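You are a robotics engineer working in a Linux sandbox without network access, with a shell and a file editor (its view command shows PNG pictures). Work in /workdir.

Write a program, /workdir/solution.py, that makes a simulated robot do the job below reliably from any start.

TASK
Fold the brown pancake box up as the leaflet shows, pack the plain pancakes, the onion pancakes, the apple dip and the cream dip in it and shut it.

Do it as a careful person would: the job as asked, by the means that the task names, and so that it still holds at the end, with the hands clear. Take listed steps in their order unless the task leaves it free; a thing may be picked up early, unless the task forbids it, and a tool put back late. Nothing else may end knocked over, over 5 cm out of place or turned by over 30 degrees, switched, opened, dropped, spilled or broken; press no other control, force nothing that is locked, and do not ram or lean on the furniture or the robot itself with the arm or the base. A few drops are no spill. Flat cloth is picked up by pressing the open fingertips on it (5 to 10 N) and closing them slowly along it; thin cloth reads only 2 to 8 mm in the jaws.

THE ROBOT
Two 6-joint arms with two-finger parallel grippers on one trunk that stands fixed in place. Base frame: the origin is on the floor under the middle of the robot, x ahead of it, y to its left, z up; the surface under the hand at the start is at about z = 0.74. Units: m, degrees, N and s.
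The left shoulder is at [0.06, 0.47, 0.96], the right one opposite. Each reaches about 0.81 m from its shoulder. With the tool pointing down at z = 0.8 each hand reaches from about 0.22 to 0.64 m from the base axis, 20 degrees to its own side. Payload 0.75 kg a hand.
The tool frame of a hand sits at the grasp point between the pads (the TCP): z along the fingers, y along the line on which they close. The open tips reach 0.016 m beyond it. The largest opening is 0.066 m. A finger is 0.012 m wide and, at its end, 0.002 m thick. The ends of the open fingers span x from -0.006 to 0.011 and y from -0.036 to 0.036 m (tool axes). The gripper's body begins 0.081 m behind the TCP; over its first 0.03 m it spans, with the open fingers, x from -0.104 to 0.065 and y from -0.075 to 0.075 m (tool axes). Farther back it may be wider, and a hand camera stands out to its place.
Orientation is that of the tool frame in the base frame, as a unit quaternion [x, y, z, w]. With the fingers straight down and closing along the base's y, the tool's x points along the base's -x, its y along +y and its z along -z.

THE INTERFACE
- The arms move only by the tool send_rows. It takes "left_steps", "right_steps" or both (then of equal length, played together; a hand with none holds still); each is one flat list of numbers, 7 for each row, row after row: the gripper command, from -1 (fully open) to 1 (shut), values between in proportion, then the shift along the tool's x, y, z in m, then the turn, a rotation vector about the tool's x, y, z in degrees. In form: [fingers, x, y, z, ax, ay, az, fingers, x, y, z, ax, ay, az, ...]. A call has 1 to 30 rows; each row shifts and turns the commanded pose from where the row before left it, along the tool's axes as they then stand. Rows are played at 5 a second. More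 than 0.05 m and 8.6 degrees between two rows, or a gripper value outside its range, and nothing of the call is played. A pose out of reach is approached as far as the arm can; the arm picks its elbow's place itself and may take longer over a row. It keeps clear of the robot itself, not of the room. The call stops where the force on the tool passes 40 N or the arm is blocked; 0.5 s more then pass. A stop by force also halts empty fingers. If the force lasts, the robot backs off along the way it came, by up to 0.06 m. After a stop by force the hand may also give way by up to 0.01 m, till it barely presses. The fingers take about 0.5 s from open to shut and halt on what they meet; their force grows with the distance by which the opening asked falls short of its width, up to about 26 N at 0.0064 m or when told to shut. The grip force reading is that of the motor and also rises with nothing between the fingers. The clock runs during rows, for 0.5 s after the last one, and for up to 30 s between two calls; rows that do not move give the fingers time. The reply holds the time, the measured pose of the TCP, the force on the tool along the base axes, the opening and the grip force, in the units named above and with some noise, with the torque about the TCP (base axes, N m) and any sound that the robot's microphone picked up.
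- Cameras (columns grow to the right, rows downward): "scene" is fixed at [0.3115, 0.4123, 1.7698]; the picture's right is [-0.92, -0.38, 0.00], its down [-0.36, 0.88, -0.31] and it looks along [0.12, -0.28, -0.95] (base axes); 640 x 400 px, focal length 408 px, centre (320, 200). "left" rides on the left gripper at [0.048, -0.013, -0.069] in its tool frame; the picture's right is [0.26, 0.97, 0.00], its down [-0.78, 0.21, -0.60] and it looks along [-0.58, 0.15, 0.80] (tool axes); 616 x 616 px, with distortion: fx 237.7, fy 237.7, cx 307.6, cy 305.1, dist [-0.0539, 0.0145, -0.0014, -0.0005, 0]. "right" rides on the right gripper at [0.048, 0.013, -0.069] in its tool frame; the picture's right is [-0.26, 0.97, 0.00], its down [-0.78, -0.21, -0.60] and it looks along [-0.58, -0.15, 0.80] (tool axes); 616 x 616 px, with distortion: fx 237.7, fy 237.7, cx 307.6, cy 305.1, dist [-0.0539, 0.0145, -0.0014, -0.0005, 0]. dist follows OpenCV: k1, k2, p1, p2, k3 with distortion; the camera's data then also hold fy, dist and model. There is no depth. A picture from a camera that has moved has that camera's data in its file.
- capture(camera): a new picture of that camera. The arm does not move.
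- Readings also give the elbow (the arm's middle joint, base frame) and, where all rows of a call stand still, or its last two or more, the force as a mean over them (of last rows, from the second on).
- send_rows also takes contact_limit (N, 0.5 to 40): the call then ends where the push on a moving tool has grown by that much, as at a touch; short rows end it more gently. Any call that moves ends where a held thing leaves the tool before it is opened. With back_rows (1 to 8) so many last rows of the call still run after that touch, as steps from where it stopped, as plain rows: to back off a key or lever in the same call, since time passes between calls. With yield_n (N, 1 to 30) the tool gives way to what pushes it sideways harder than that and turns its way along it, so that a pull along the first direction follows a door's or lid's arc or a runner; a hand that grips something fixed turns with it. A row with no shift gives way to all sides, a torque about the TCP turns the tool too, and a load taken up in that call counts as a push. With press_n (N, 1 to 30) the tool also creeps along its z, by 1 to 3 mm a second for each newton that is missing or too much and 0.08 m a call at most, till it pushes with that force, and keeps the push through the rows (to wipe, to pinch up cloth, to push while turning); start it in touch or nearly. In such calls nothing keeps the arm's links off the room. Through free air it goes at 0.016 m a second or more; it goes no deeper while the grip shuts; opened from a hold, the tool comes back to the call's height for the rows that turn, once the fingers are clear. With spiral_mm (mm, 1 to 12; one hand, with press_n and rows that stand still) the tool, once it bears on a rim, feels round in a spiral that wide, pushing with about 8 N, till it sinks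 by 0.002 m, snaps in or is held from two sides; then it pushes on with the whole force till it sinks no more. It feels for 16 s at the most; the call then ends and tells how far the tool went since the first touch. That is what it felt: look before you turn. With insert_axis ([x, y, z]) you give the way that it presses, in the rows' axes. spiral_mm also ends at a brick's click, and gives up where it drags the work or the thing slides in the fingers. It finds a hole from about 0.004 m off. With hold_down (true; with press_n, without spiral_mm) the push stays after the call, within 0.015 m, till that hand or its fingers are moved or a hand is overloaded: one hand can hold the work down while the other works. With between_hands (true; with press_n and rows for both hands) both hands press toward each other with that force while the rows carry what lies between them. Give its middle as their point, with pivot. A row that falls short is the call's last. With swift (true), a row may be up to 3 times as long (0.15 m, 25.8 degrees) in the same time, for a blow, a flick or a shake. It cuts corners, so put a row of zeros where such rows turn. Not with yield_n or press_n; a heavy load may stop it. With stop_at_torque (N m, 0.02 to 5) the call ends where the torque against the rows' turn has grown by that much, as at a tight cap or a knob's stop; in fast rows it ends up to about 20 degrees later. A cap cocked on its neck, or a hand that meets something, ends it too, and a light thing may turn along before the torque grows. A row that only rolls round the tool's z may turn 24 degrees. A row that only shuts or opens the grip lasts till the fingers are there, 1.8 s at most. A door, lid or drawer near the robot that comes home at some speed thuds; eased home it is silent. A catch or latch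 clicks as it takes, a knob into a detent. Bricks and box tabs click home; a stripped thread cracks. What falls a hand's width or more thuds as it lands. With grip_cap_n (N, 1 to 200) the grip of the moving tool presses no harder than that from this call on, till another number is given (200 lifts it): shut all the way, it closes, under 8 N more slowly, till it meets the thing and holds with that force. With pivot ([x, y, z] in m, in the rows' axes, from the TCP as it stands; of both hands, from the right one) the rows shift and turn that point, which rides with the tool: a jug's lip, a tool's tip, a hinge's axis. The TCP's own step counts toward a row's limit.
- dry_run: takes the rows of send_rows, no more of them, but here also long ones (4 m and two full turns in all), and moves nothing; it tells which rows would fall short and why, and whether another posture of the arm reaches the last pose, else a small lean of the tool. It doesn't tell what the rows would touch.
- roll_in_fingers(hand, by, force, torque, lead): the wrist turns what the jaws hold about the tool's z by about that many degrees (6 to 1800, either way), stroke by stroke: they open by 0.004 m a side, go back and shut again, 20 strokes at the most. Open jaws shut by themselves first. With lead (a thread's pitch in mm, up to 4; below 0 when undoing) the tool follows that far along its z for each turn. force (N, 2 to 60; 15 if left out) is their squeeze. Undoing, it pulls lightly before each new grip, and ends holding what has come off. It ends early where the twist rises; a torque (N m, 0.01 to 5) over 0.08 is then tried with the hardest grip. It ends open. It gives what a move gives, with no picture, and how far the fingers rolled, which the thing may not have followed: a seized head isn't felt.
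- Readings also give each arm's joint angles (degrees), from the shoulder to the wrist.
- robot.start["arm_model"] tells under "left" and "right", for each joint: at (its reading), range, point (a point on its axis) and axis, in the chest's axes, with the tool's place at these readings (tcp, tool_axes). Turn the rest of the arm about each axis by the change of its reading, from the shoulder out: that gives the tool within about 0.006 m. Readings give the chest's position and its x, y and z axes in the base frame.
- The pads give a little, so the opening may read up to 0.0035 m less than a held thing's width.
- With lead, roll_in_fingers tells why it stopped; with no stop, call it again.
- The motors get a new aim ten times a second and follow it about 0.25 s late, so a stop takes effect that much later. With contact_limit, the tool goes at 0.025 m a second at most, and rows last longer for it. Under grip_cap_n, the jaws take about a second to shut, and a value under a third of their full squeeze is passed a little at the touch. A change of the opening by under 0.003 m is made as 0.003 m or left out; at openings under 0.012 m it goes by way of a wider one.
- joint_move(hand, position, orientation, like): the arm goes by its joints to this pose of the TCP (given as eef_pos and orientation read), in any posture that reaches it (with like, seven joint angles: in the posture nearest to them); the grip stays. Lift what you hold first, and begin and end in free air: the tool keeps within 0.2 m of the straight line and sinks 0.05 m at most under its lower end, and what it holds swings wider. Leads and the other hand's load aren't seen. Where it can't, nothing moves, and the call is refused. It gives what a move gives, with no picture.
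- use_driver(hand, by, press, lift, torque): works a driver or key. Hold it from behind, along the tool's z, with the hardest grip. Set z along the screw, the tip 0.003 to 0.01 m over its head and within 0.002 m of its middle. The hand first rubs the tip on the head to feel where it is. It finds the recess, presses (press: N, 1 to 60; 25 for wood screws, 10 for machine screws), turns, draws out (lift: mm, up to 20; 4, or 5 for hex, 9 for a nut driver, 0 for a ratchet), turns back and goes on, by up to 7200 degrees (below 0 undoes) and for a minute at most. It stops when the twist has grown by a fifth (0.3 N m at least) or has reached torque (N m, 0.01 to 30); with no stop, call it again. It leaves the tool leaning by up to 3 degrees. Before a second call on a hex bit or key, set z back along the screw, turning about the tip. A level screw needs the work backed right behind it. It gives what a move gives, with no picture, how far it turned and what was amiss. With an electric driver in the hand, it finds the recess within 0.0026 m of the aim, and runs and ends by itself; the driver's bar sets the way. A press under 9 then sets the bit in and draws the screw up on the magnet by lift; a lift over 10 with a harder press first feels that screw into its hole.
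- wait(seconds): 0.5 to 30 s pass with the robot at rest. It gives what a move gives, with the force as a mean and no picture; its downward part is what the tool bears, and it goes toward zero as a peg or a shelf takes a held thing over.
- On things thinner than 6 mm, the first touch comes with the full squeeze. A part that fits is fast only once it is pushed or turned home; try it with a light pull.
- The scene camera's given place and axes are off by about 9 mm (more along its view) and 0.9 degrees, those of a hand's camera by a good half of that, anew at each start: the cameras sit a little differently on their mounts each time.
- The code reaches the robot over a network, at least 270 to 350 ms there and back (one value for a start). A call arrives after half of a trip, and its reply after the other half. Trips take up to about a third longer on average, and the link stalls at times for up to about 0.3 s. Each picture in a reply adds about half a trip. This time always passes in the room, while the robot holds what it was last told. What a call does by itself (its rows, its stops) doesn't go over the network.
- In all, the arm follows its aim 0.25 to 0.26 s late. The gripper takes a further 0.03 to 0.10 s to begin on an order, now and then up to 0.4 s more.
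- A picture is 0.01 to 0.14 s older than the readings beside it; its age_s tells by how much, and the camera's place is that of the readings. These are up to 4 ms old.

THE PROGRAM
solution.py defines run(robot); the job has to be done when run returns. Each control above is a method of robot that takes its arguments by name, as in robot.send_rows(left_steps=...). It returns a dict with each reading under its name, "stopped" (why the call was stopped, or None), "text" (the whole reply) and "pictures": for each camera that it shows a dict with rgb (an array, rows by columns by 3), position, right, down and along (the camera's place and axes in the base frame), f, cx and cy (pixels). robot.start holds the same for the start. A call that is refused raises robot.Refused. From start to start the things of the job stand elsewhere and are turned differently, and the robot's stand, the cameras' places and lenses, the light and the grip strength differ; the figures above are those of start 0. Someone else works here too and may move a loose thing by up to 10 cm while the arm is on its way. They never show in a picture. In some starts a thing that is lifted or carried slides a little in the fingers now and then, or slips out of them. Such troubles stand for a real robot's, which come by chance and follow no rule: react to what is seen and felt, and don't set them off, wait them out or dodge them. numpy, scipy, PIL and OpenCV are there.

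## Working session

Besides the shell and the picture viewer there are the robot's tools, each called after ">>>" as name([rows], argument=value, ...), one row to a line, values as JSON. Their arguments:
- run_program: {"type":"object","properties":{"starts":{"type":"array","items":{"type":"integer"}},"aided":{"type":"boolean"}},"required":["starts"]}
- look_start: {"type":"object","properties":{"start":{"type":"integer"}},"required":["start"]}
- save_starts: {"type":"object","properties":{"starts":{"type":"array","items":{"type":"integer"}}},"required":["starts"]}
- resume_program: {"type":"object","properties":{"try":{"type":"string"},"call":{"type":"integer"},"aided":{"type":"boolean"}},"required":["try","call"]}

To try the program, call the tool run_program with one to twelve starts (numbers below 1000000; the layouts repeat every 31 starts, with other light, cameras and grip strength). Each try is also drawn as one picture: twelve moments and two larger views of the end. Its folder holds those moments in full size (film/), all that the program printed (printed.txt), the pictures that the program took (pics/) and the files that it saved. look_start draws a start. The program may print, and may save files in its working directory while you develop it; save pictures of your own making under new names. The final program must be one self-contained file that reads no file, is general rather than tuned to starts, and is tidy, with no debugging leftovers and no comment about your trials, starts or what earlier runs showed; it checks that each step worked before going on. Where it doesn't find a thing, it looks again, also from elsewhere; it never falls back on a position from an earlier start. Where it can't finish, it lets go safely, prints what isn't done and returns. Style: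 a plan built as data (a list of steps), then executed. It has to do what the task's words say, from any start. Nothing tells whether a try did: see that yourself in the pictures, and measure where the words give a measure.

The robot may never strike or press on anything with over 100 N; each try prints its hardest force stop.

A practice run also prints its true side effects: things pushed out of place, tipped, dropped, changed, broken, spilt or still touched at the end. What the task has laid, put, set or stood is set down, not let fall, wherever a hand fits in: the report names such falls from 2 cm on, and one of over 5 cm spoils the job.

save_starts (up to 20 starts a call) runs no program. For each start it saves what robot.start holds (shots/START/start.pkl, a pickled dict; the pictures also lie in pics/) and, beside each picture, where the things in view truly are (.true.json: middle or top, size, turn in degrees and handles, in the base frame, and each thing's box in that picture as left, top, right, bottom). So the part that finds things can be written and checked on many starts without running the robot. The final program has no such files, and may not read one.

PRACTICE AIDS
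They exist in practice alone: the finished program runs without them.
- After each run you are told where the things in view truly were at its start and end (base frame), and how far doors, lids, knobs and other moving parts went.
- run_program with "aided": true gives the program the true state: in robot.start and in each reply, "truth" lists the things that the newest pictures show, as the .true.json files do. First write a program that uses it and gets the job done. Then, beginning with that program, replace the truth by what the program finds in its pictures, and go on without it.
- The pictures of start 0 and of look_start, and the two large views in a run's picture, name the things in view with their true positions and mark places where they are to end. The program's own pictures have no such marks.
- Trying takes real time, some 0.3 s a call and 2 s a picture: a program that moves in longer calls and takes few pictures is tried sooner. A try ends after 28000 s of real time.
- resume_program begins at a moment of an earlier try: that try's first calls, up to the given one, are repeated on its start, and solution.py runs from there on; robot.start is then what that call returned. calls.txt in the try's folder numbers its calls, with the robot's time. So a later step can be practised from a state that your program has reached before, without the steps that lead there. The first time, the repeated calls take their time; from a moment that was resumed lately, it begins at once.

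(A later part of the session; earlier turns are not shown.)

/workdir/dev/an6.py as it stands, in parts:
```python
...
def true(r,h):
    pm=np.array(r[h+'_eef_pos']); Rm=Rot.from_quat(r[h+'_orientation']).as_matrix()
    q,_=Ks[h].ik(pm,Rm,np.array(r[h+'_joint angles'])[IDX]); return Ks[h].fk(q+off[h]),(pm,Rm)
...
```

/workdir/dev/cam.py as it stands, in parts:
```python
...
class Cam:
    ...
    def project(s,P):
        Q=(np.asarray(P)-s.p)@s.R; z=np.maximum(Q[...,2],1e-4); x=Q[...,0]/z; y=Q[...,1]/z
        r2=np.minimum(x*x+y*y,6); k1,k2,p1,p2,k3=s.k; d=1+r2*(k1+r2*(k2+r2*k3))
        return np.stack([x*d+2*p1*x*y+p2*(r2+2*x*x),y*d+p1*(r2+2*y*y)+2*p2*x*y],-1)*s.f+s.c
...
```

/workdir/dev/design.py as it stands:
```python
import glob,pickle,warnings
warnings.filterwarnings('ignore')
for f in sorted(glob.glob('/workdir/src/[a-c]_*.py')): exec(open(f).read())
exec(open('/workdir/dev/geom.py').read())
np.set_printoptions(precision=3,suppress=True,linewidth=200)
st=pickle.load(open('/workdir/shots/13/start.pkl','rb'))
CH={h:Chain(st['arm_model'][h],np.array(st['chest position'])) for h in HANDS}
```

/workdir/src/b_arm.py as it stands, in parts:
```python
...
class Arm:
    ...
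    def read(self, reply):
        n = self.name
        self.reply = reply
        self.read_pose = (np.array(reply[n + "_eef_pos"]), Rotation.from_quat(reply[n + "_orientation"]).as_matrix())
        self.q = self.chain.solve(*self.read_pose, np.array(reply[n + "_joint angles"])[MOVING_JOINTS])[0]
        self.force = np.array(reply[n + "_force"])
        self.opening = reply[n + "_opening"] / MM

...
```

```bash
cd /workdir && cat dev/an5.py; cat dev/kin.py | head -40; for r in 003_start13 004_start13 005_start13 005_start19; do echo $r $(ls runs/$r/pics/*left.png | wc -l) $(ls runs/$r/pics/*right.png | wc -l); done; cat runs/003_start13/pics/004_left.json
```

```text
import sys,pickle; sys.path.insert(0,'dev')
from kin import *; from cam import *; from flat import *
np.set_printoptions(precision=2,suppress=True,linewidth=200)
L=pickle.load(open('runs/003_start13/log.pkl','rb'))
st=L[0][2]
T={t['name']:t for t in st['truth']}
b=T['brown pancake box']; c=np.array(b['centre']); Rb=rot([0,0,1],b['yaw'])
caps=[(kw['camera'],{**L[i-1][2],**r}) for i,(n,kw,r) in enumerate(L) if n=='capture']
print([r for n,kw,r in L if n=='capture'][0].keys())
obs=[]
for k,(h,r) in enumerate(caps):
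    if h=='scene' or k in (12,13,22): continue
    C=Cam(r['pictures'][h]); f=fit_cam(C,Rb,c)
    if f is None: continue
    obs.append((h,{k:v for k,v in r.items() if k!='pictures'},C,f))
Ks={h:Kin(st['arm_model'][h]) for h in ('left','right')}
def grav(K,q):
    p,R,J=K.fk(q,True); g=np.array([0,0,-9.81])
    # point masses: hand, forearm, upper arm
    def at(i,pt):
        Rr=np.eye(3); t=np.zeros(3)
        for j in range(i+1):
            Ri=rot(K.ax[j],q[j]-K.at[j]); t=Rr@(K.pt[j]-Ri@K.pt[j])+t; Rr=Rr@Ri
        return Rr@pt+t
    tau=np.zeros(6)
    for last,pt,m in [(5,p+R@[-0.01,0,-0.11],0.9),(3,at(3,K.pt[3]),0.7),(1,at(1,(K.pt[1]+K.pt[2]*2)/3),0.8)]:
        F=m*g; tau[:last+1]+=(J.T@np.r_[F,np.cross(pt-p,F)])[:last+1]
    return tau
for h in Ks:
    K=Ks[h]; O=[o for o in obs if o[0]==h]
    print(h)
    for o in O:
        r,C,f=o[1:]; q=np.array(r[h+'_joint angles'])[IDX]
        pm=np.array(r[h+'_eef_pos']); Rm=Rot.from_quat(r[h+'_orientation']).as_matrix()
        q,_=K.ik(pm,Rm,q); f['q']=q; f['tau']=grav(K,q); f['mp']=Rm.T@(f['p0']-pm); f['mR']=Rm.T@f['R0']; f['pt'],f['Rt']=C.p.copy(),C.R.copy()
    mp=np.mean([o[3]['mp'] for o in O],0); mR=Rot.from_matrix([o[3]['mR'] for o in O]).mean().as_matrix(); print(mp,mR.T.round(3).tolist())
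    def pose(x,f):
        q=f['q']+x[:6]+x[12:18]*f['tau']+x[18:24]*np.tanh(f['tau']/[1,0.1,0.1,0.03,0.03,0.01])
        p,R=K.fk(q); dR=rot([0,0,1],x[26]); p=dR@(p-c)+c+np.r_[x[24:26],0]*1e-3; R=dR@R
        return p+R@(mp+x[6:9]*1e-3),R@Rot.from_rotvec(x[9:12],degrees=True).as_matrix()@mR
    for name,pri in [('off',[2]*6+[4]*3+[.5]*3+[1e-4]*12+[.5,.5,.4]),('off+flex',[2]*6+[4]*3+[.5]*3+[1e-4,.5,.5,3,3,5]+[1e-4]*6+[.5,.5,.4]),('off+play',[2]*6+[4]*3+[.5]*3+[1e-4]*6+[1e-4]+[1]*5+[.5,.5,.4]),('all',[2]*6+[4]*3+[.5]*3+[1e-4,.5,.5,3,3,5]+[1e-4]+[1]*5+[.5,.5,.4])]:
        def res(x):
            out=[x/pri]
            for o in O:
                C,f=o[2:]; C.p,C.R=pose(x,f); E=f['E']; out.append(((C.project(f['P'])-E[:,1:3])*E[:,3:]).sum(1)*0.3)
            return np.concatenate(out)
        s=least_squares(res,np.zeros(27),loss='soft_l1',x_scale=pri); x=s.x
        e=np.array([np.r_[(pose(x,o[3])[0]-o[3]['pt'])*1e3,Rot.from_matrix(pose(x,o[3])[1]@o[3]['Rt'].T).as_rotvec(degrees=True)] for o in O])
        print(name,round(s.cost),'off',x[:6],'mount',x[6:12],'\n   flex',x[12:18],'play',x[18:24],'box',x[24:],'\n   rms',np.sqrt((e**2).mean(0)))
    for o,ee in zip(O,e): print(o[3]['q'].round(0),o[3]['tau'],ee)
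import numpy as np
from scipy.spatial.transform import Rotation as Rot
def unit(v): v=np.asarray(v,float); return v/np.linalg.norm(v)
def frame(z,y):
    z=unit(z); y=np.asarray(y,float); y=unit(y-z*(y@z)); return np.column_stack([np.cross(y,z),y,z])
def rot(axis,deg):
    return Rot.from_rotvec(unit(axis)*np.radians(deg)).as_matrix()
IDX=[0,1,3,4,5,6]
class Kin:
    def __init__(s,model,chest=(0,0,0.96)):
        s.at=np.array(model['at'])[IDX]; s.pt=np.array(model['point'])[IDX]+chest; s.ax=np.array([unit(a) for a in np.array(model['axis'])[IDX]])
        s.tcp=np.array(model['tcp'])+chest; U,_,V=np.linalg.svd(np.array(model['tool_axes']).T); s.R=U@V
        s.lim=np.array(model['range'])[IDX]
    def fk(s,q,jac=False):
        R=np.eye(3); t=np.zeros(3); A=[];P=[]
        for i in range(6):
            A.append(R@s.ax[i]); P.append(R@s.pt[i]+t)
            Ri=rot(s.ax[i],q[i]-s.at[i]); t=R@(s.pt[i]-Ri@s.pt[i])+t; R=R@Ri
        p=R@s.tcp+t
        if jac: return p,R@s.R,np.array([np.r_[np.cross(a,p-o),a] for a,o in zip(A,P)]).T
        return p,R@s.R
    def ik(s,p,R,q0):
        q=np.array(q0,float)
        for _ in range(100):
            pc,Rc,J=s.fk(q,True)
            e=np.r_[p-pc,0.2*Rot.from_matrix(R@Rc.T).as_rotvec()]
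            if np.linalg.norm(e)<1e-6: break
            J[3:]*=0.2
            dq=np.degrees(np.linalg.solve(J.T@J+1e-6*np.eye(6),J.T@e))
            q=np.clip(q+dq*min(1,15/np.abs(dq).max()),s.lim[:,0],s.lim[:,1])
        return q,np.linalg.norm(e)
003_start13 27 17
004_start13 1 8
005_start13 1 1
005_start19 1 1
{"position": [0.2897, 0.3411, 0.9768], "right": [0.8977, 0.2764, -0.3431], "down": [0.4337, -0.4177, 0.7984], "along": [0.0773, -0.8655, -0.4949], "f": 237.7, "cx": 307.6, "cy": 305.1, "fy": 237.7, "dist": [-0.0539, 0.0145, -0.0014, -0.0005, 0], "model": "radial", "age_s": 0.038}
```

```bash
cd /workdir && cat > /tmp/c1.py <<'E'
exec(open('/workdir/dev/design.py').read())
import sys,json; sys.path.insert(0,'/workdir/dev'); from cam import Cam
for n in range(20):
    st=pickle.load(open(f'/workdir/shots/{n}/start.pkl','rb'))
    T={t['name']:t for c in ('scene','left','right') for t in json.load(open(f'/workdir/shots/{n}/pics/000_{c}.true.json'))['things']}
    b=T['brown pancake box']; B=Box(*b['centre'][:2],b['yaw']); out=f'{n:2d} '
    for c in ('scene','left','right'):
        C=Cam(st['pictures'][c]); f=cv2.GaussianBlur(C.rgb.astype(np.float32),(0,0),1)
        def col(P):
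            uv=C.project(P); ok=(uv>2).all(1)&(uv[:,0]<f.shape[1]-2)&(uv[:,1]<f.shape[0]-2)&(((P-C.p)@C.R)[:,2]>0.02); v=f[uv[ok,1].astype(int),uv[ok,0].astype(int)]; v=v[v.sum(1)>200]
            if len(v)<15: return '       -        '
            s=v.sum(1); return f'{np.median((v[:,0]-v[:,1])/s):5.2f},{np.median((v[:,1]-v[:,2])/s):5.2f},{np.median(s)/3:3.0f} '
        g=np.random.RandomState(0)
        out+='| '+col(np.array([B.at(x,y,3) for x,y in g.uniform([-80,-100],[80,250],(200,2))]))+col(np.array([B.at(x*s,y,0) for x,y in g.uniform([175,110],[215,260],(100,2)) for s in (-1,1)]))
    print(out)
E
python3 /tmp/c1.py
```

```text
 0 |  0.11, 0.12,113 -0.01, 0.08,108 |  0.12, 0.12,124 -0.00, 0.08,118 |  0.10, 0.11,122        -        
 1 |  0.11, 0.12,113 -0.01, 0.09, 93 |  0.12, 0.12,106 -0.00, 0.08, 97 |  0.11, 0.12,114 -0.01, 0.09, 83 
 2 |  0.11, 0.11,124  0.00, 0.09, 82 |  0.12, 0.11,133  0.00, 0.08, 99 |  0.12, 0.11,120  0.00, 0.09, 70 
 3 |  0.12, 0.12,149  0.00, 0.09,107 |  0.11, 0.11,122 -0.02, 0.08,108 |  0.11, 0.12,136        -        
 4 |  0.11, 0.11,135 -0.01, 0.08,105 |  0.11, 0.11,119 -0.01, 0.08, 95 |  0.12, 0.11,152  0.00, 0.07,126 
 5 |  0.13, 0.10,158  0.01, 0.07,146 |  0.11, 0.11,137 -0.01, 0.07,118 |  0.12, 0.11,163        -        
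 6 |  0.09, 0.11,116 -0.03, 0.07,113 |  0.10, 0.10,132 -0.02, 0.06,121 |        -        -0.01, 0.07,125 
 7 |  0.09, 0.10,128 -0.02, 0.06,108 |  0.10, 0.10,142 -0.01, 0.06,116 |  0.09, 0.10,161 -0.02, 0.07,115 
 8 |  0.09, 0.11,123 -0.02, 0.08,105 |  0.11, 0.12,125 -0.01, 0.08,103 |  0.08, 0.11,134 -0.03, 0.07,111 
 9 |  0.11, 0.11,105 -0.01, 0.07, 97 |  0.12, 0.11,127  0.00, 0.08,115 |        -        -0.02, 0.07,115 
10 |  0.11, 0.11,122 -0.00, 0.08,110 |  0.07, 0.09,137 -0.05, 0.05,121 |  0.11, 0.11,126 -0.01, 0.07,112 
11 |  0.12, 0.11,115  0.00, 0.08,111 |  0.11, 0.11,135 -0.01, 0.07,131 |  0.12, 0.11,119        -        
12 |  0.08, 0.10,129 -0.04, 0.06,113 |  0.08, 0.10,117 -0.03, 0.06,109 |        -               -        
13 |  0.11, 0.10,153 -0.01, 0.07,130 |  0.10, 0.10,119 -0.01, 0.07, 97 |  0.09, 0.10,148        -        
14 |  0.09, 0.10,144 -0.03, 0.06,131 |  0.09, 0.10,123 -0.03, 0.07,109 |  0.09, 0.11,135        -        
15 |  0.11, 0.11,104 -0.00, 0.07,100 |  0.14, 0.12,119  0.02, 0.09,105 |  0.12, 0.11,128        -        
16 |  0.10, 0.10,129 -0.01, 0.08, 76 |  0.10, 0.10,125 -0.02, 0.06,116 |  0.09, 0.10,131 -0.02, 0.07, 83 
17 |  0.09, 0.10,113 -0.03, 0.06,106 |  0.11, 0.10,122 -0.01, 0.07,111 |        -               -        
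18 |  0.12, 0.10,138 -0.00, 0.06,121 |  0.10, 0.10,156 -0.01, 0.06,142 |  0.10, 0.10,148 -0.01, 0.07,116 
19 |  0.08, 0.10,126 -0.03, 0.06,118 |  0.10, 0.10,125 -0.02, 0.07,115 |  0.09, 0.11,139        -        
```

```bash
cd /workdir && ls -la . src dev runs
```

```text
.:
total 60
drwxr-xr-x  9 agent agent  4096 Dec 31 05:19 .
drwxr-xr-x 22 root  root   4096 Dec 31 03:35 ..
drwxr-xr-x  2 agent agent  4096 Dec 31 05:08 __pycache__
drwxr-xr-x  3 agent agent  4096 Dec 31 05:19 dev
-rw-r--r--  1 agent agent  1164 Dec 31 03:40 geo0.py
-rwxr-xr-x  1 agent agent   104 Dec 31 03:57 mk.sh
drwxr-xr-x  2 agent agent  4096 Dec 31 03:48 pics
drwxr-xr-x 21 agent agent  4096 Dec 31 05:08 runs
drwxr-xr-x 22 agent agent  4096 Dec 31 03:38 shots
-rw-r--r--  1 agent agent 12228 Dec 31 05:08 solution.py
drwxr-xr-x  2 agent agent  4096 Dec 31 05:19 src
drwxr-xr-x  3 agent agent  4096 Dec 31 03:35 start0

dev:
total 136
drwxr-xr-x 3 agent agent 4096 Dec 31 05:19 .
drwxr-xr-x 9 agent agent 4096 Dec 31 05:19 ..
-rw-r--r-- 1 agent agent 1401 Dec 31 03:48 an1.py
-rw-r--r-- 1 agent agent  626 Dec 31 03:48 an2.py
-rw-r--r-- 1 agent agent  857 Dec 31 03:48 an3.py
-rw-r--r-- 1 agent agent 1519 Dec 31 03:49 an4.py
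-rw-r--r-- 1 agent agent 3017 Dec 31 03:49 an5.py
-rw-r--r-- 1 agent agent 1488 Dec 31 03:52 an6.py
-rw-r--r-- 1 agent agent 1751 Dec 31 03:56 an7.py
-rw-r--r-- 1 agent agent 1718 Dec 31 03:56 an8.py
-rw-r--r-- 1 agent agent  984 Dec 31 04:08 an9.py
-rw-r--r-- 1 agent agent  978 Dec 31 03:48 cam.py
-rw-r--r-- 1 agent agent 5979 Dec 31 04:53 core.py
-rw-r--r-- 1 agent agent  377 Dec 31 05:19 design.py
-rw-r--r-- 1 agent agent  838 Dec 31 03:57 e1.py
-rw-r--r-- 1 agent agent  967 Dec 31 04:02 e2.py
-rw-r--r-- 1 agent agent 1191 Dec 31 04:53 e3.py
-rw-r--r-- 1 agent agent 1424 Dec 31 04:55 e4.py
-rw-r--r-- 1 agent agent 1468 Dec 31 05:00 e5.py
-rw-r--r-- 1 agent agent  233 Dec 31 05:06 e6.py
-rw-r--r-- 1 agent agent 1123 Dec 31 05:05 e7.py
-rw-r--r-- 1 agent agent 1152 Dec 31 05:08 e8.py
-rw-r--r-- 1 agent agent 4675 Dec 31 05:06 exp.py
-rw-r--r-- 1 agent agent 2958 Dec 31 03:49 flat.py
-rw-r--r-- 1 agent agent 3012 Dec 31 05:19 geom.py
-rw-r--r-- 1 agent agent 1500 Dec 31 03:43 kin.py
-rw-r--r-- 1 agent agent 1744 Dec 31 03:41 lib0.py
-rw-r--r-- 1 agent agent  422 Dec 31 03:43 log.py
-rw-r--r-- 1 agent agent 2865 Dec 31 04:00 mock.py
-rw-r--r-- 1 agent agent  596 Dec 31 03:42 mont.py
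drwxr-xr-x 2 agent agent 4096 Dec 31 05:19 old
-rw-r--r-- 1 agent agent  958 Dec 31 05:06 rect.py

runs:
total 84
drwxr-xr-x 21 agent agent 4096 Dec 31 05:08 .
drwxr-xr-x  9 agent agent 4096 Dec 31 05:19 ..
drwxr-xr-x  4 agent agent 4096 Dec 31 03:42 002_start2
drwxr-xr-x  4 agent agent 4096 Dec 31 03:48 003_start13
drwxr-xr-x  4 agent agent 4096 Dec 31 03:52 004_start13
drwxr-xr-x  4 agent agent 4096 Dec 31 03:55 005_start13
drwxr-xr-x  4 agent agent 4096 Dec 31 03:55 005_start19
drwxr-xr-x  4 agent agent 4096 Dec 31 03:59 006_start13
drwxr-xr-x  4 agent agent 4096 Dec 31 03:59 007_start13
drwxr-xr-x  4 agent agent 4096 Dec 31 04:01 008_start13
drwxr-xr-x  4 agent agent 4096 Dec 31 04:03 009_start13
drwxr-xr-x  4 agent agent 4096 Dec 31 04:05 010_start13
drwxr-xr-x  4 agent agent 4096 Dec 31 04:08 011_start13
drwxr-xr-x  4 agent agent 4096 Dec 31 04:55 012_start13
drwxr-xr-x  4 agent agent 4096 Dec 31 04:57 013_start13
drwxr-xr-x  4 agent agent 4096 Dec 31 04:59 014_start13
drwxr-xr-x  4 agent agent 4096 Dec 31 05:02 015_start13
drwxr-xr-x  4 agent agent 4096 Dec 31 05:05 016_start13
drwxr-xr-x  4 agent agent 4096 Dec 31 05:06 017_start13
drwxr-xr-x  4 agent agent 4096 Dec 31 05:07 018_start13
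drwxr-xr-x  4 agent agent 4096 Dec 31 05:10 019_start13

src:
total 28
drwxr-xr-x 2 agent agent  4096 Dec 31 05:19 .
drwxr-xr-x 9 agent agent  4096 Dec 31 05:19 ..
-rw-r--r-- 1 agent agent  1908 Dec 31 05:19 a_base.py
-rw-r--r-- 1 agent agent 10490 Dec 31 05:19 b_arm.py
-rw-r--r-- 1 agent agent  3681 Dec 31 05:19 c_box.py
```

```bash
cd /workdir && cat src/a_base.py src/b_arm.py src/c_box.py
```

```text
import numpy as np
import cv2
from scipy.ndimage import map_coordinates
from scipy.optimize import least_squares
from scipy.spatial.transform import Rotation

MM = 0.001
TABLE = 0.740
UP = np.array([0.0, 0.0, 1.0])
HANDS = ("left", "right")


class Trouble(Exception):
    """A step could not be done."""


# ---------------------------------------------------------------- geometry

def unit(v):
    v = np.asarray(v, float)
    return v / np.linalg.norm(v)


def cos(degrees):
    return np.cos(np.radians(degrees))


def sin(degrees):
    return np.sin(np.radians(degrees))


def turn(axis, degrees):
    x, y, z = unit(axis)
    k = np.array([[0, -z, y], [z, 0, -x], [-y, x, 0]])
    return np.eye(3) + sin(degrees) * k + (1 - cos(degrees)) * k @ k


def rotvec(R):
    return Rotation.from_matrix(R).as_rotvec(degrees=True)


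def from_rotvec(v):
    return Rotation.from_rotvec(v, degrees=True).as_matrix()


def orthonormal(M):
    u, _, v = np.linalg.svd(M)
    return u @ v


def frame(z, y):
    """Tool axes with the fingers along z, closing as nearly as possible along y."""
    z = unit(z)
    y = unit(np.asarray(y, float) - z * np.dot(y, z))
    return np.column_stack([np.cross(y, z), y, z])


def heading(azimuth, dip=0.0):
    return np.array([cos(azimuth) * cos(dip), sin(azimuth) * cos(dip), -sin(dip)])


def pointing(azimuth, dip, roll=0.0, lean=0.0):
    """Tool axes for fingers pointing this way. Unrolled, they close in the upright plane, the +y finger on top;
    lean swings them about the line on which they close."""
    return frame(heading(azimuth, dip), heading(azimuth, dip - 90)) @ turn([0, 1, 0], lean) @ turn(UP, roll)


def sweep(first, last, step):
    """Values from first to last, both included, no more than step apart."""
    return np.linspace(first, last, int(np.ceil(abs(last - first) / step)) + 1)


def ramp(x, xs, ys):
    return float(np.interp(x, xs, ys))


# ---------------------------------------------------------------- the arms

MOVING_JOINTS = [0, 1, 3, 4, 5, 6]
JOINT_GIVE = np.array([0.7, 0.21, 0.15, 1.0, 0.35, 0.8])  # degrees per N m
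FULL_GAP = 66.0
TIP = np.array([2.5, 0.0, 16.0]) * MM


def fingertip(side, gap):
    """The end of the +y (1) or -y (-1) finger's pad, in tool axes."""
    return TIP + [0, side * gap / 2 * MM, 0]


class Pose:
    """A wanted state of a hand: its point 'at' (tool axes) lies at 'place'; gap in mm, push in N."""

    def __init__(self, place, axes, gap, at=TIP, push=(0, 0, 0)):
        self.place, self.axes, self.gap = np.array(place, float), axes, gap
        self.at, self.push = np.array(at, float), np.array(push, float)

    @property
    def tcp(self):
        return self.place - self.axes @ self.at

    def but(self, shift=0.0, **changes):
        values = {**vars(self), **changes}
        values["place"] = values["place"] + shift
        return Pose(**values)

    def swung(self, centre, R):
        return self.but(place=centre + R @ (self.place - centre), axes=R @ self.axes)

    def backed(self, mm):
        return self.but(shift=-self.axes[:, 2] * mm * MM, push=(0, 0, 0))

    def toward(self, other, step, degrees=6.0):
        """Poses on the straight way to another, this one left out."""
        start = self.tcp + self.axes @ other.at
        swing = rotvec(other.axes @ self.axes.T)
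        n = max(1, int(np.ceil(max(np.linalg.norm(other.place - start) / (step * MM), np.linalg.norm(swing) / degrees,
                                   np.linalg.norm(other.push - self.push) / 5) - 1e-6)))
        return [Pose(start + (other.place - start) * k, from_rotvec(swing * k) @ self.axes,
                     self.gap + (other.gap - self.gap) * k, other.at, self.push + (other.push - self.push) * k)
                for k in np.arange(1, n + 1) / n]


class Chain:
    """Kinematics of one arm."""

    def __init__(self, model, chest):
        self.at = np.array(model["at"])[MOVING_JOINTS]
        self.points = np.array(model["point"])[MOVING_JOINTS] + chest
        self.axes = np.array([unit(a) for a in np.array(model["axis"])[MOVING_JOINTS]])
        self.limits = np.array(model["range"])[MOVING_JOINTS]
        self.tcp = np.array(model["tcp"]) + chest
        self.tool = orthonormal(np.array(model["tool_axes"]).T)

    def links(self, q):
        """The TCP's place and axes, and each joint's place and axis."""
        R, t = np.eye(3), np.zeros(3)
        points, axes = np.zeros((6, 3)), np.zeros((6, 3))
        for i in range(6):
            points[i], axes[i] = R @ self.points[i] + t, R @ self.axes[i]
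            R = R @ turn(self.axes[i], q[i] - self.at[i])
            t = points[i] - R @ self.points[i]
        return R @ self.tcp + t, R @ self.tool, points, axes

    def pose(self, q):
        return self.links(q)[:2]

    def solve(self, p, R, q):
        """Joint angles for a pose, starting from q, and by how much they miss it."""
        q = np.array(q, float)
        for _ in range(40):
            here, axes_now, points, axes = self.links(q)
            miss = np.r_[p - here, 0.2 * np.radians(rotvec(R @ axes_now.T))]
            if np.linalg.norm(miss) < 1e-5:
                break
            J = np.hstack([np.cross(axes, here - points), 0.2 * axes]).T
            step = np.degrees(np.linalg.solve(J.T @ J + 1e-6 * np.eye(6), J.T @ miss))
            q = np.clip(q + step * min(1, 20 / np.abs(step).max()), *self.limits.T)
        return q, np.linalg.norm(miss)

    def posture(self, p, R, bend=1):
        """Joint angles for a pose with the wrist bent down (1) or up (-1), and by how much they miss it."""
        wrist = p + R @ self.tool.T @ (self.points[4] - self.tcp)
        q = np.array([0.0, 10, 90, 0, 0, 0])
        for _ in range(30):
            _, flat, points, axes = self.links(q)
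            J = np.cross(axes[:3], points[4] - points[:3]).T
            step = np.degrees(np.linalg.solve(J.T @ J + 1e-5 * np.eye(3), J.T @ (wrist - points[4])))
            if np.abs(step).max() < 0.05:
                break
            q[:3] = np.clip(q[:3] + step * min(1, 25 / np.abs(step).max()), *self.limits[:3].T)
        basis = orthonormal(np.column_stack([axes[3], axes[4], np.cross(axes[3], axes[4])]))
        a, b, c = Rotation.from_matrix(basis.T @ R @ flat.T @ basis).as_euler("XYX", degrees=True)
        if bend < 0:
            a, b, c = a + 180, -b, c + 180
        q[3:] = (np.array([a, b, c * np.sign(axes[5] @ axes[3])]) + 180) % 360 - 180
        return self.solve(p, R, np.clip(q, *self.limits.T))

    def give(self, q, force):
        """By how much the joints' aims have to lead for the fingertips to push with this force."""
        p, R, points, axes = self.links(q)
        return (np.cross(p + R @ TIP - points, force) * axes).sum(1) * JOINT_GIVE

    def play(self, q):
        """Where each joint's aim has to lie for it to stand at q: middle and half width of its friction band."""
        p, R, points, axes = self.links(q)
        load = np.zeros(6)
        masses = [(6, p + R @ [-0.01, 0, -0.11], 0.9), (4, points[3], 0.7), (2, (points[1] + 2 * points[2]) / 3, 0.8)]
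        for n, place, kg in masses:
            load[:n] += (np.cross(place - points[:n], -9.81 * kg * UP) * axes[:n]).sum(1)
        sag = np.array([0, -0.166, 0.109, 0, 0.024, 0]) + np.array([0, -0.119, -0.152, -0.436, -0.182, 0]) * load
        band = np.array([0.147, 0.141, 0.28, 0.14, 0.19, 0.13]) + np.array([0, 0.075, 0, 0, 0, 0]) * np.abs(load)
        return sag, band


class Arm:
    """One arm: moves through wanted true poses, allowing for joint offsets, sag and friction."""

    def __init__(self, robot, name):
        self.robot, self.name = robot, name
        self.chain = Chain(robot.start["arm_model"][name], np.array(robot.start["chest position"]))
        self.offsets = np.zeros(6)
        self.read(robot.start)
        self.settle(FULL_GAP)

    def read(self, reply):
        n = self.name
        self.reply = reply
        self.read_pose = (np.array(reply[n + "_eef_pos"]), Rotation.from_quat(reply[n + "_orientation"]).as_matrix())
        self.q = self.chain.solve(*self.read_pose, np.array(reply[n + "_joint angles"])[MOVING_JOINTS])[0]
        self.force = np.array(reply[n + "_force"])
        self.opening = reply[n + "_opening"] / MM

    def settle(self, gap, aim=None):
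        """Take the arm's present place as its goal."""
        self.aim = aim or self.read_pose
        self.q_goal, self.drift, self.lead = self.q.copy(), np.zeros(6), np.zeros(6)
        self.goal = Pose(*self.pose, gap, at=np.zeros(3))

    @property
    def pose(self):
        return self.chain.pose(self.q + self.offsets)

    def point(self, at=TIP):
        p, R = self.pose
        return p + R @ at

    @property
    def miss(self):
        """From the goal to where the hand has got to."""
        return self.point(self.goal.at) - self.goal.place

    def joints(self, pose, near):
        q, miss = self.chain.solve(pose.tcp, pose.axes, near + self.offsets)
        if miss > 0.002:
            raise Trouble(f"the {self.name} arm does not reach {np.round(pose.place, 3)}")
        return q - self.offsets

    def row(self, pose, q):
        lead = self.chain.give(q, pose.push)
        self.drift = np.clip(self.drift + (q + lead - self.q_goal - self.lead) / 0.12, -1, 1)
        sag, band = self.chain.play(q)
        p, R = self.chain.pose(q + lead + sag + band * self.drift)
        old_p, old_R = self.aim
        self.aim, self.q_goal, self.lead, self.goal = (p, R), q, lead, pose
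        return [np.clip(1 - 2 * pose.gap / FULL_GAP, -1, 1), *(old_R.T @ (p - old_p)), *rotvec(old_R.T @ R)]

    def play(self, track, **options):
        """Play pairs of a pose and its joint angles, a row each."""
        for i in range(0, len(track), 30):
            steps = [float(x) for pose, q in track[i:i + 30] for x in self.row(pose, q)]
            self.read(self.robot.send_rows(**{self.name + "_steps": steps}, **options))
            if self.reply["stopped"] or "out of reach" in self.reply["text"]:
                self.settle(self.goal.gap)
                raise Trouble(f"the {self.name} arm was held up: {self.reply['stopped'] or 'out of reach'}")

    def move(self, *poses, step=20.0, rest=0, **options):
        """Go through poses on straight lines, by step mm a row at most."""
        track = [(self.goal, self.q_goal)]
        for key in poses:
            for pose in track[-1][0].toward(key, step):
                last, q = track[-1]
                parts = np.abs(self.joints(pose, q) - q).max() / 12
                for part in last.toward(pose, step, 6.0 / parts) if parts > 1 else [pose]:
                    track.append((part, self.joints(part, track[-1][1])))
        self.play(track[1:] + track[-1:] * rest, **options)

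    def travel(self, *poses, bend=1):
        """Go through poses in free air, joint by joint."""
        track = [(self.goal, self.q_goal)]
        for key in poses:
            q, miss = self.chain.posture(key.tcp, key.axes, bend)
            if miss > 0.002:
                raise Trouble(f"the {self.name} arm does not reach {np.round(key.place, 3)}")
            start, way = track[-1][1], q - self.offsets - track[-1][1]
            places, turns = zip(*(self.chain.pose(start + way * k) for k in np.linspace(0, 1, 13)))
            pace = max(max(np.linalg.norm(a - b) / 0.04 for a, b in zip(places, places[1:])),
                       max(np.linalg.norm(rotvec(a @ b.T)) / 7 for a, b in zip(turns, turns[1:])))
            n = int(np.ceil(max(12 * pace, np.abs(way).max() / 14, 1)))
            for k in np.arange(1, n) / n:
                track.append((Pose(*self.chain.pose(start + way * k + self.offsets), key.gap, np.zeros(3)),
                              start + way * k))
            track.append((key, start + way))
        self.play(track[1:])

    def grip(self, gap, rows=3, cap=200):
        self.play([(self.goal.but(gap=gap), self.q_goal)] * rows, grip_cap_n=cap)

    def anchor(self, pose):
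        """Go to a pose by the robot's own joint move, after which its aim is known exactly."""
        q = self.chain.posture(pose.tcp, pose.axes)[0] - self.offsets
        p, R = self.chain.pose(q)
        self.read(self.robot.joint_move(hand=self.name, position=list(p), like=list(np.insert(q, 2, 0)),
                                        orientation=list(Rotation.from_matrix(R).as_quat())))
        self.settle(self.goal.gap, (p, R))


# ---------------------------------------------------------------- the box

# Box axes: x along the long side, y toward the lid, z up; mm, from the middle of the floor, on the table.
CARD = 3.0
WALL_CREASE, EAR_CREASE, SIDE_CREASE, RIM_CREASE, INNER_CREASE = 69.0, 100.0, 103.3, 166.3, 173.2
LID_CREASE, WING_CREASE, TUCK_CREASE = 131.7, 92.5, 266.3
WALL_EDGE, EAR_EDGE, INNER_EDGE, WING_EDGE, TUCK_EDGE = 131.0, 165.0, 235.5, 147.0, 323.5
SIDES = {"left": -1, "right": 1}


def both_sides(half):
    return half + [(-x, y) for x, y in reversed(half)]


def blank_panels():
    """Each panel's parent, the way from its crease to its far edge, its crease's distance and its flat outline."""
    panels = {
        "floor": (None, None, 0, both_sides([(SIDE_CREASE, -69), (SIDE_CREASE, 69)])),
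        "front wall": ("floor", (0, -1), WALL_CREASE,
                       both_sides([(0, -121), (7, -124), (10, -131), (100, -131), (100, -69)])),
        "back wall": ("floor", (0, 1), WALL_CREASE, both_sides([(100, 69), (100, LID_CREASE)])),
        "lid": ("back wall", (0, 1), LID_CREASE, both_sides([(92.5, LID_CREASE), (92.5, TUCK_CREASE)])),
        "tuck": ("lid", (0, 1), TUCK_CREASE, both_sides([(88, TUCK_CREASE), (88, 305), (83, 318), (70, TUCK_EDGE)])),
    }
    ear = [(100, 71), (161, 71), (165, 75), (165, 115), (143, 126.5), (100, 131)]
    for side, s in SIDES.items():
        for name, parent, crease, outline in [
            ("front ear", "front wall", EAR_CREASE, [(x, -y) for x, y in ear]),
            ("back ear", "back wall", EAR_CREASE, ear),
            ("outer", "floor", SIDE_CREASE, [(103.3, -69), (166.3, -69), (166.3, 69), (103.3, 69)]),
            ("rim", side + " outer", RIM_CREASE, [(166.3, -64), (173.2, -64), (173.2, 64), (166.3, 64)]),
            ("inner", side + " rim", INNER_CREASE, [(173.2, -63.5), (235.5, -63.5), (235.5, 63.5), (173.2, 63.5)]),
            ("wing", "lid", WING_CREASE, [(92.5, 132), (115, 142), (135, 165), (147, 191), (147, 242), (92.5, 261)]),
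        ]:
            panels[f"{side} {name}"] = (parent, (s, 0), crease, [(s * x, y) for x, y in outline])
    return panels


PANELS = blank_panels()


class Box:
    """Where the box stands and how far each panel is folded."""

    def __init__(self, x, y, yaw, folds=None):
        self.x, self.y, self.yaw = x, y, yaw
        self.folds = dict(folds or dict.fromkeys(PANELS, 0.0))

    def but(self, folds=(), **changes):
        return Box(**{**vars(self), **changes, "folds": {**self.folds, **dict(folds)}})

    @property
    def axes(self):
        return turn(UP, self.yaw)

    def at(self, x, y, z=0.0):
        return np.array([self.x, self.y, TABLE]) + self.axes @ [x, y, z] * MM

    def local(self, point):
        return (np.asarray(point) - self.at(0, 0)) @ self.axes / MM

    def pointing(self, *angles, **more):
        return self.axes @ pointing(*angles, **more)

    def placing(self, name):
        """The turn and shift that take a panel's flat coordinates, in m, to the base frame."""
        parent, outward, crease, _ = PANELS[name]
        if parent is None:
            return self.axes, self.at(0, 0)
        R, t = self.placing(parent)
        hinge = np.array([*np.multiply(outward, crease), CARD / 2]) * MM
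        fold = turn(np.cross([*outward, 0], UP), self.folds[name])
        return R @ fold, t + R @ (hinge - fold @ hinge)

    def on(self, name, x, y, z=CARD / 2):
        R, t = self.placing(name)
        return R @ [x, y, z] * MM + t

    def outline(self, name, z=CARD / 2):
        R, t = self.placing(name)
        flat = np.array(PANELS[name][3], float)
        return np.c_[flat, np.full(len(flat), z)] * MM @ R.T + t
```

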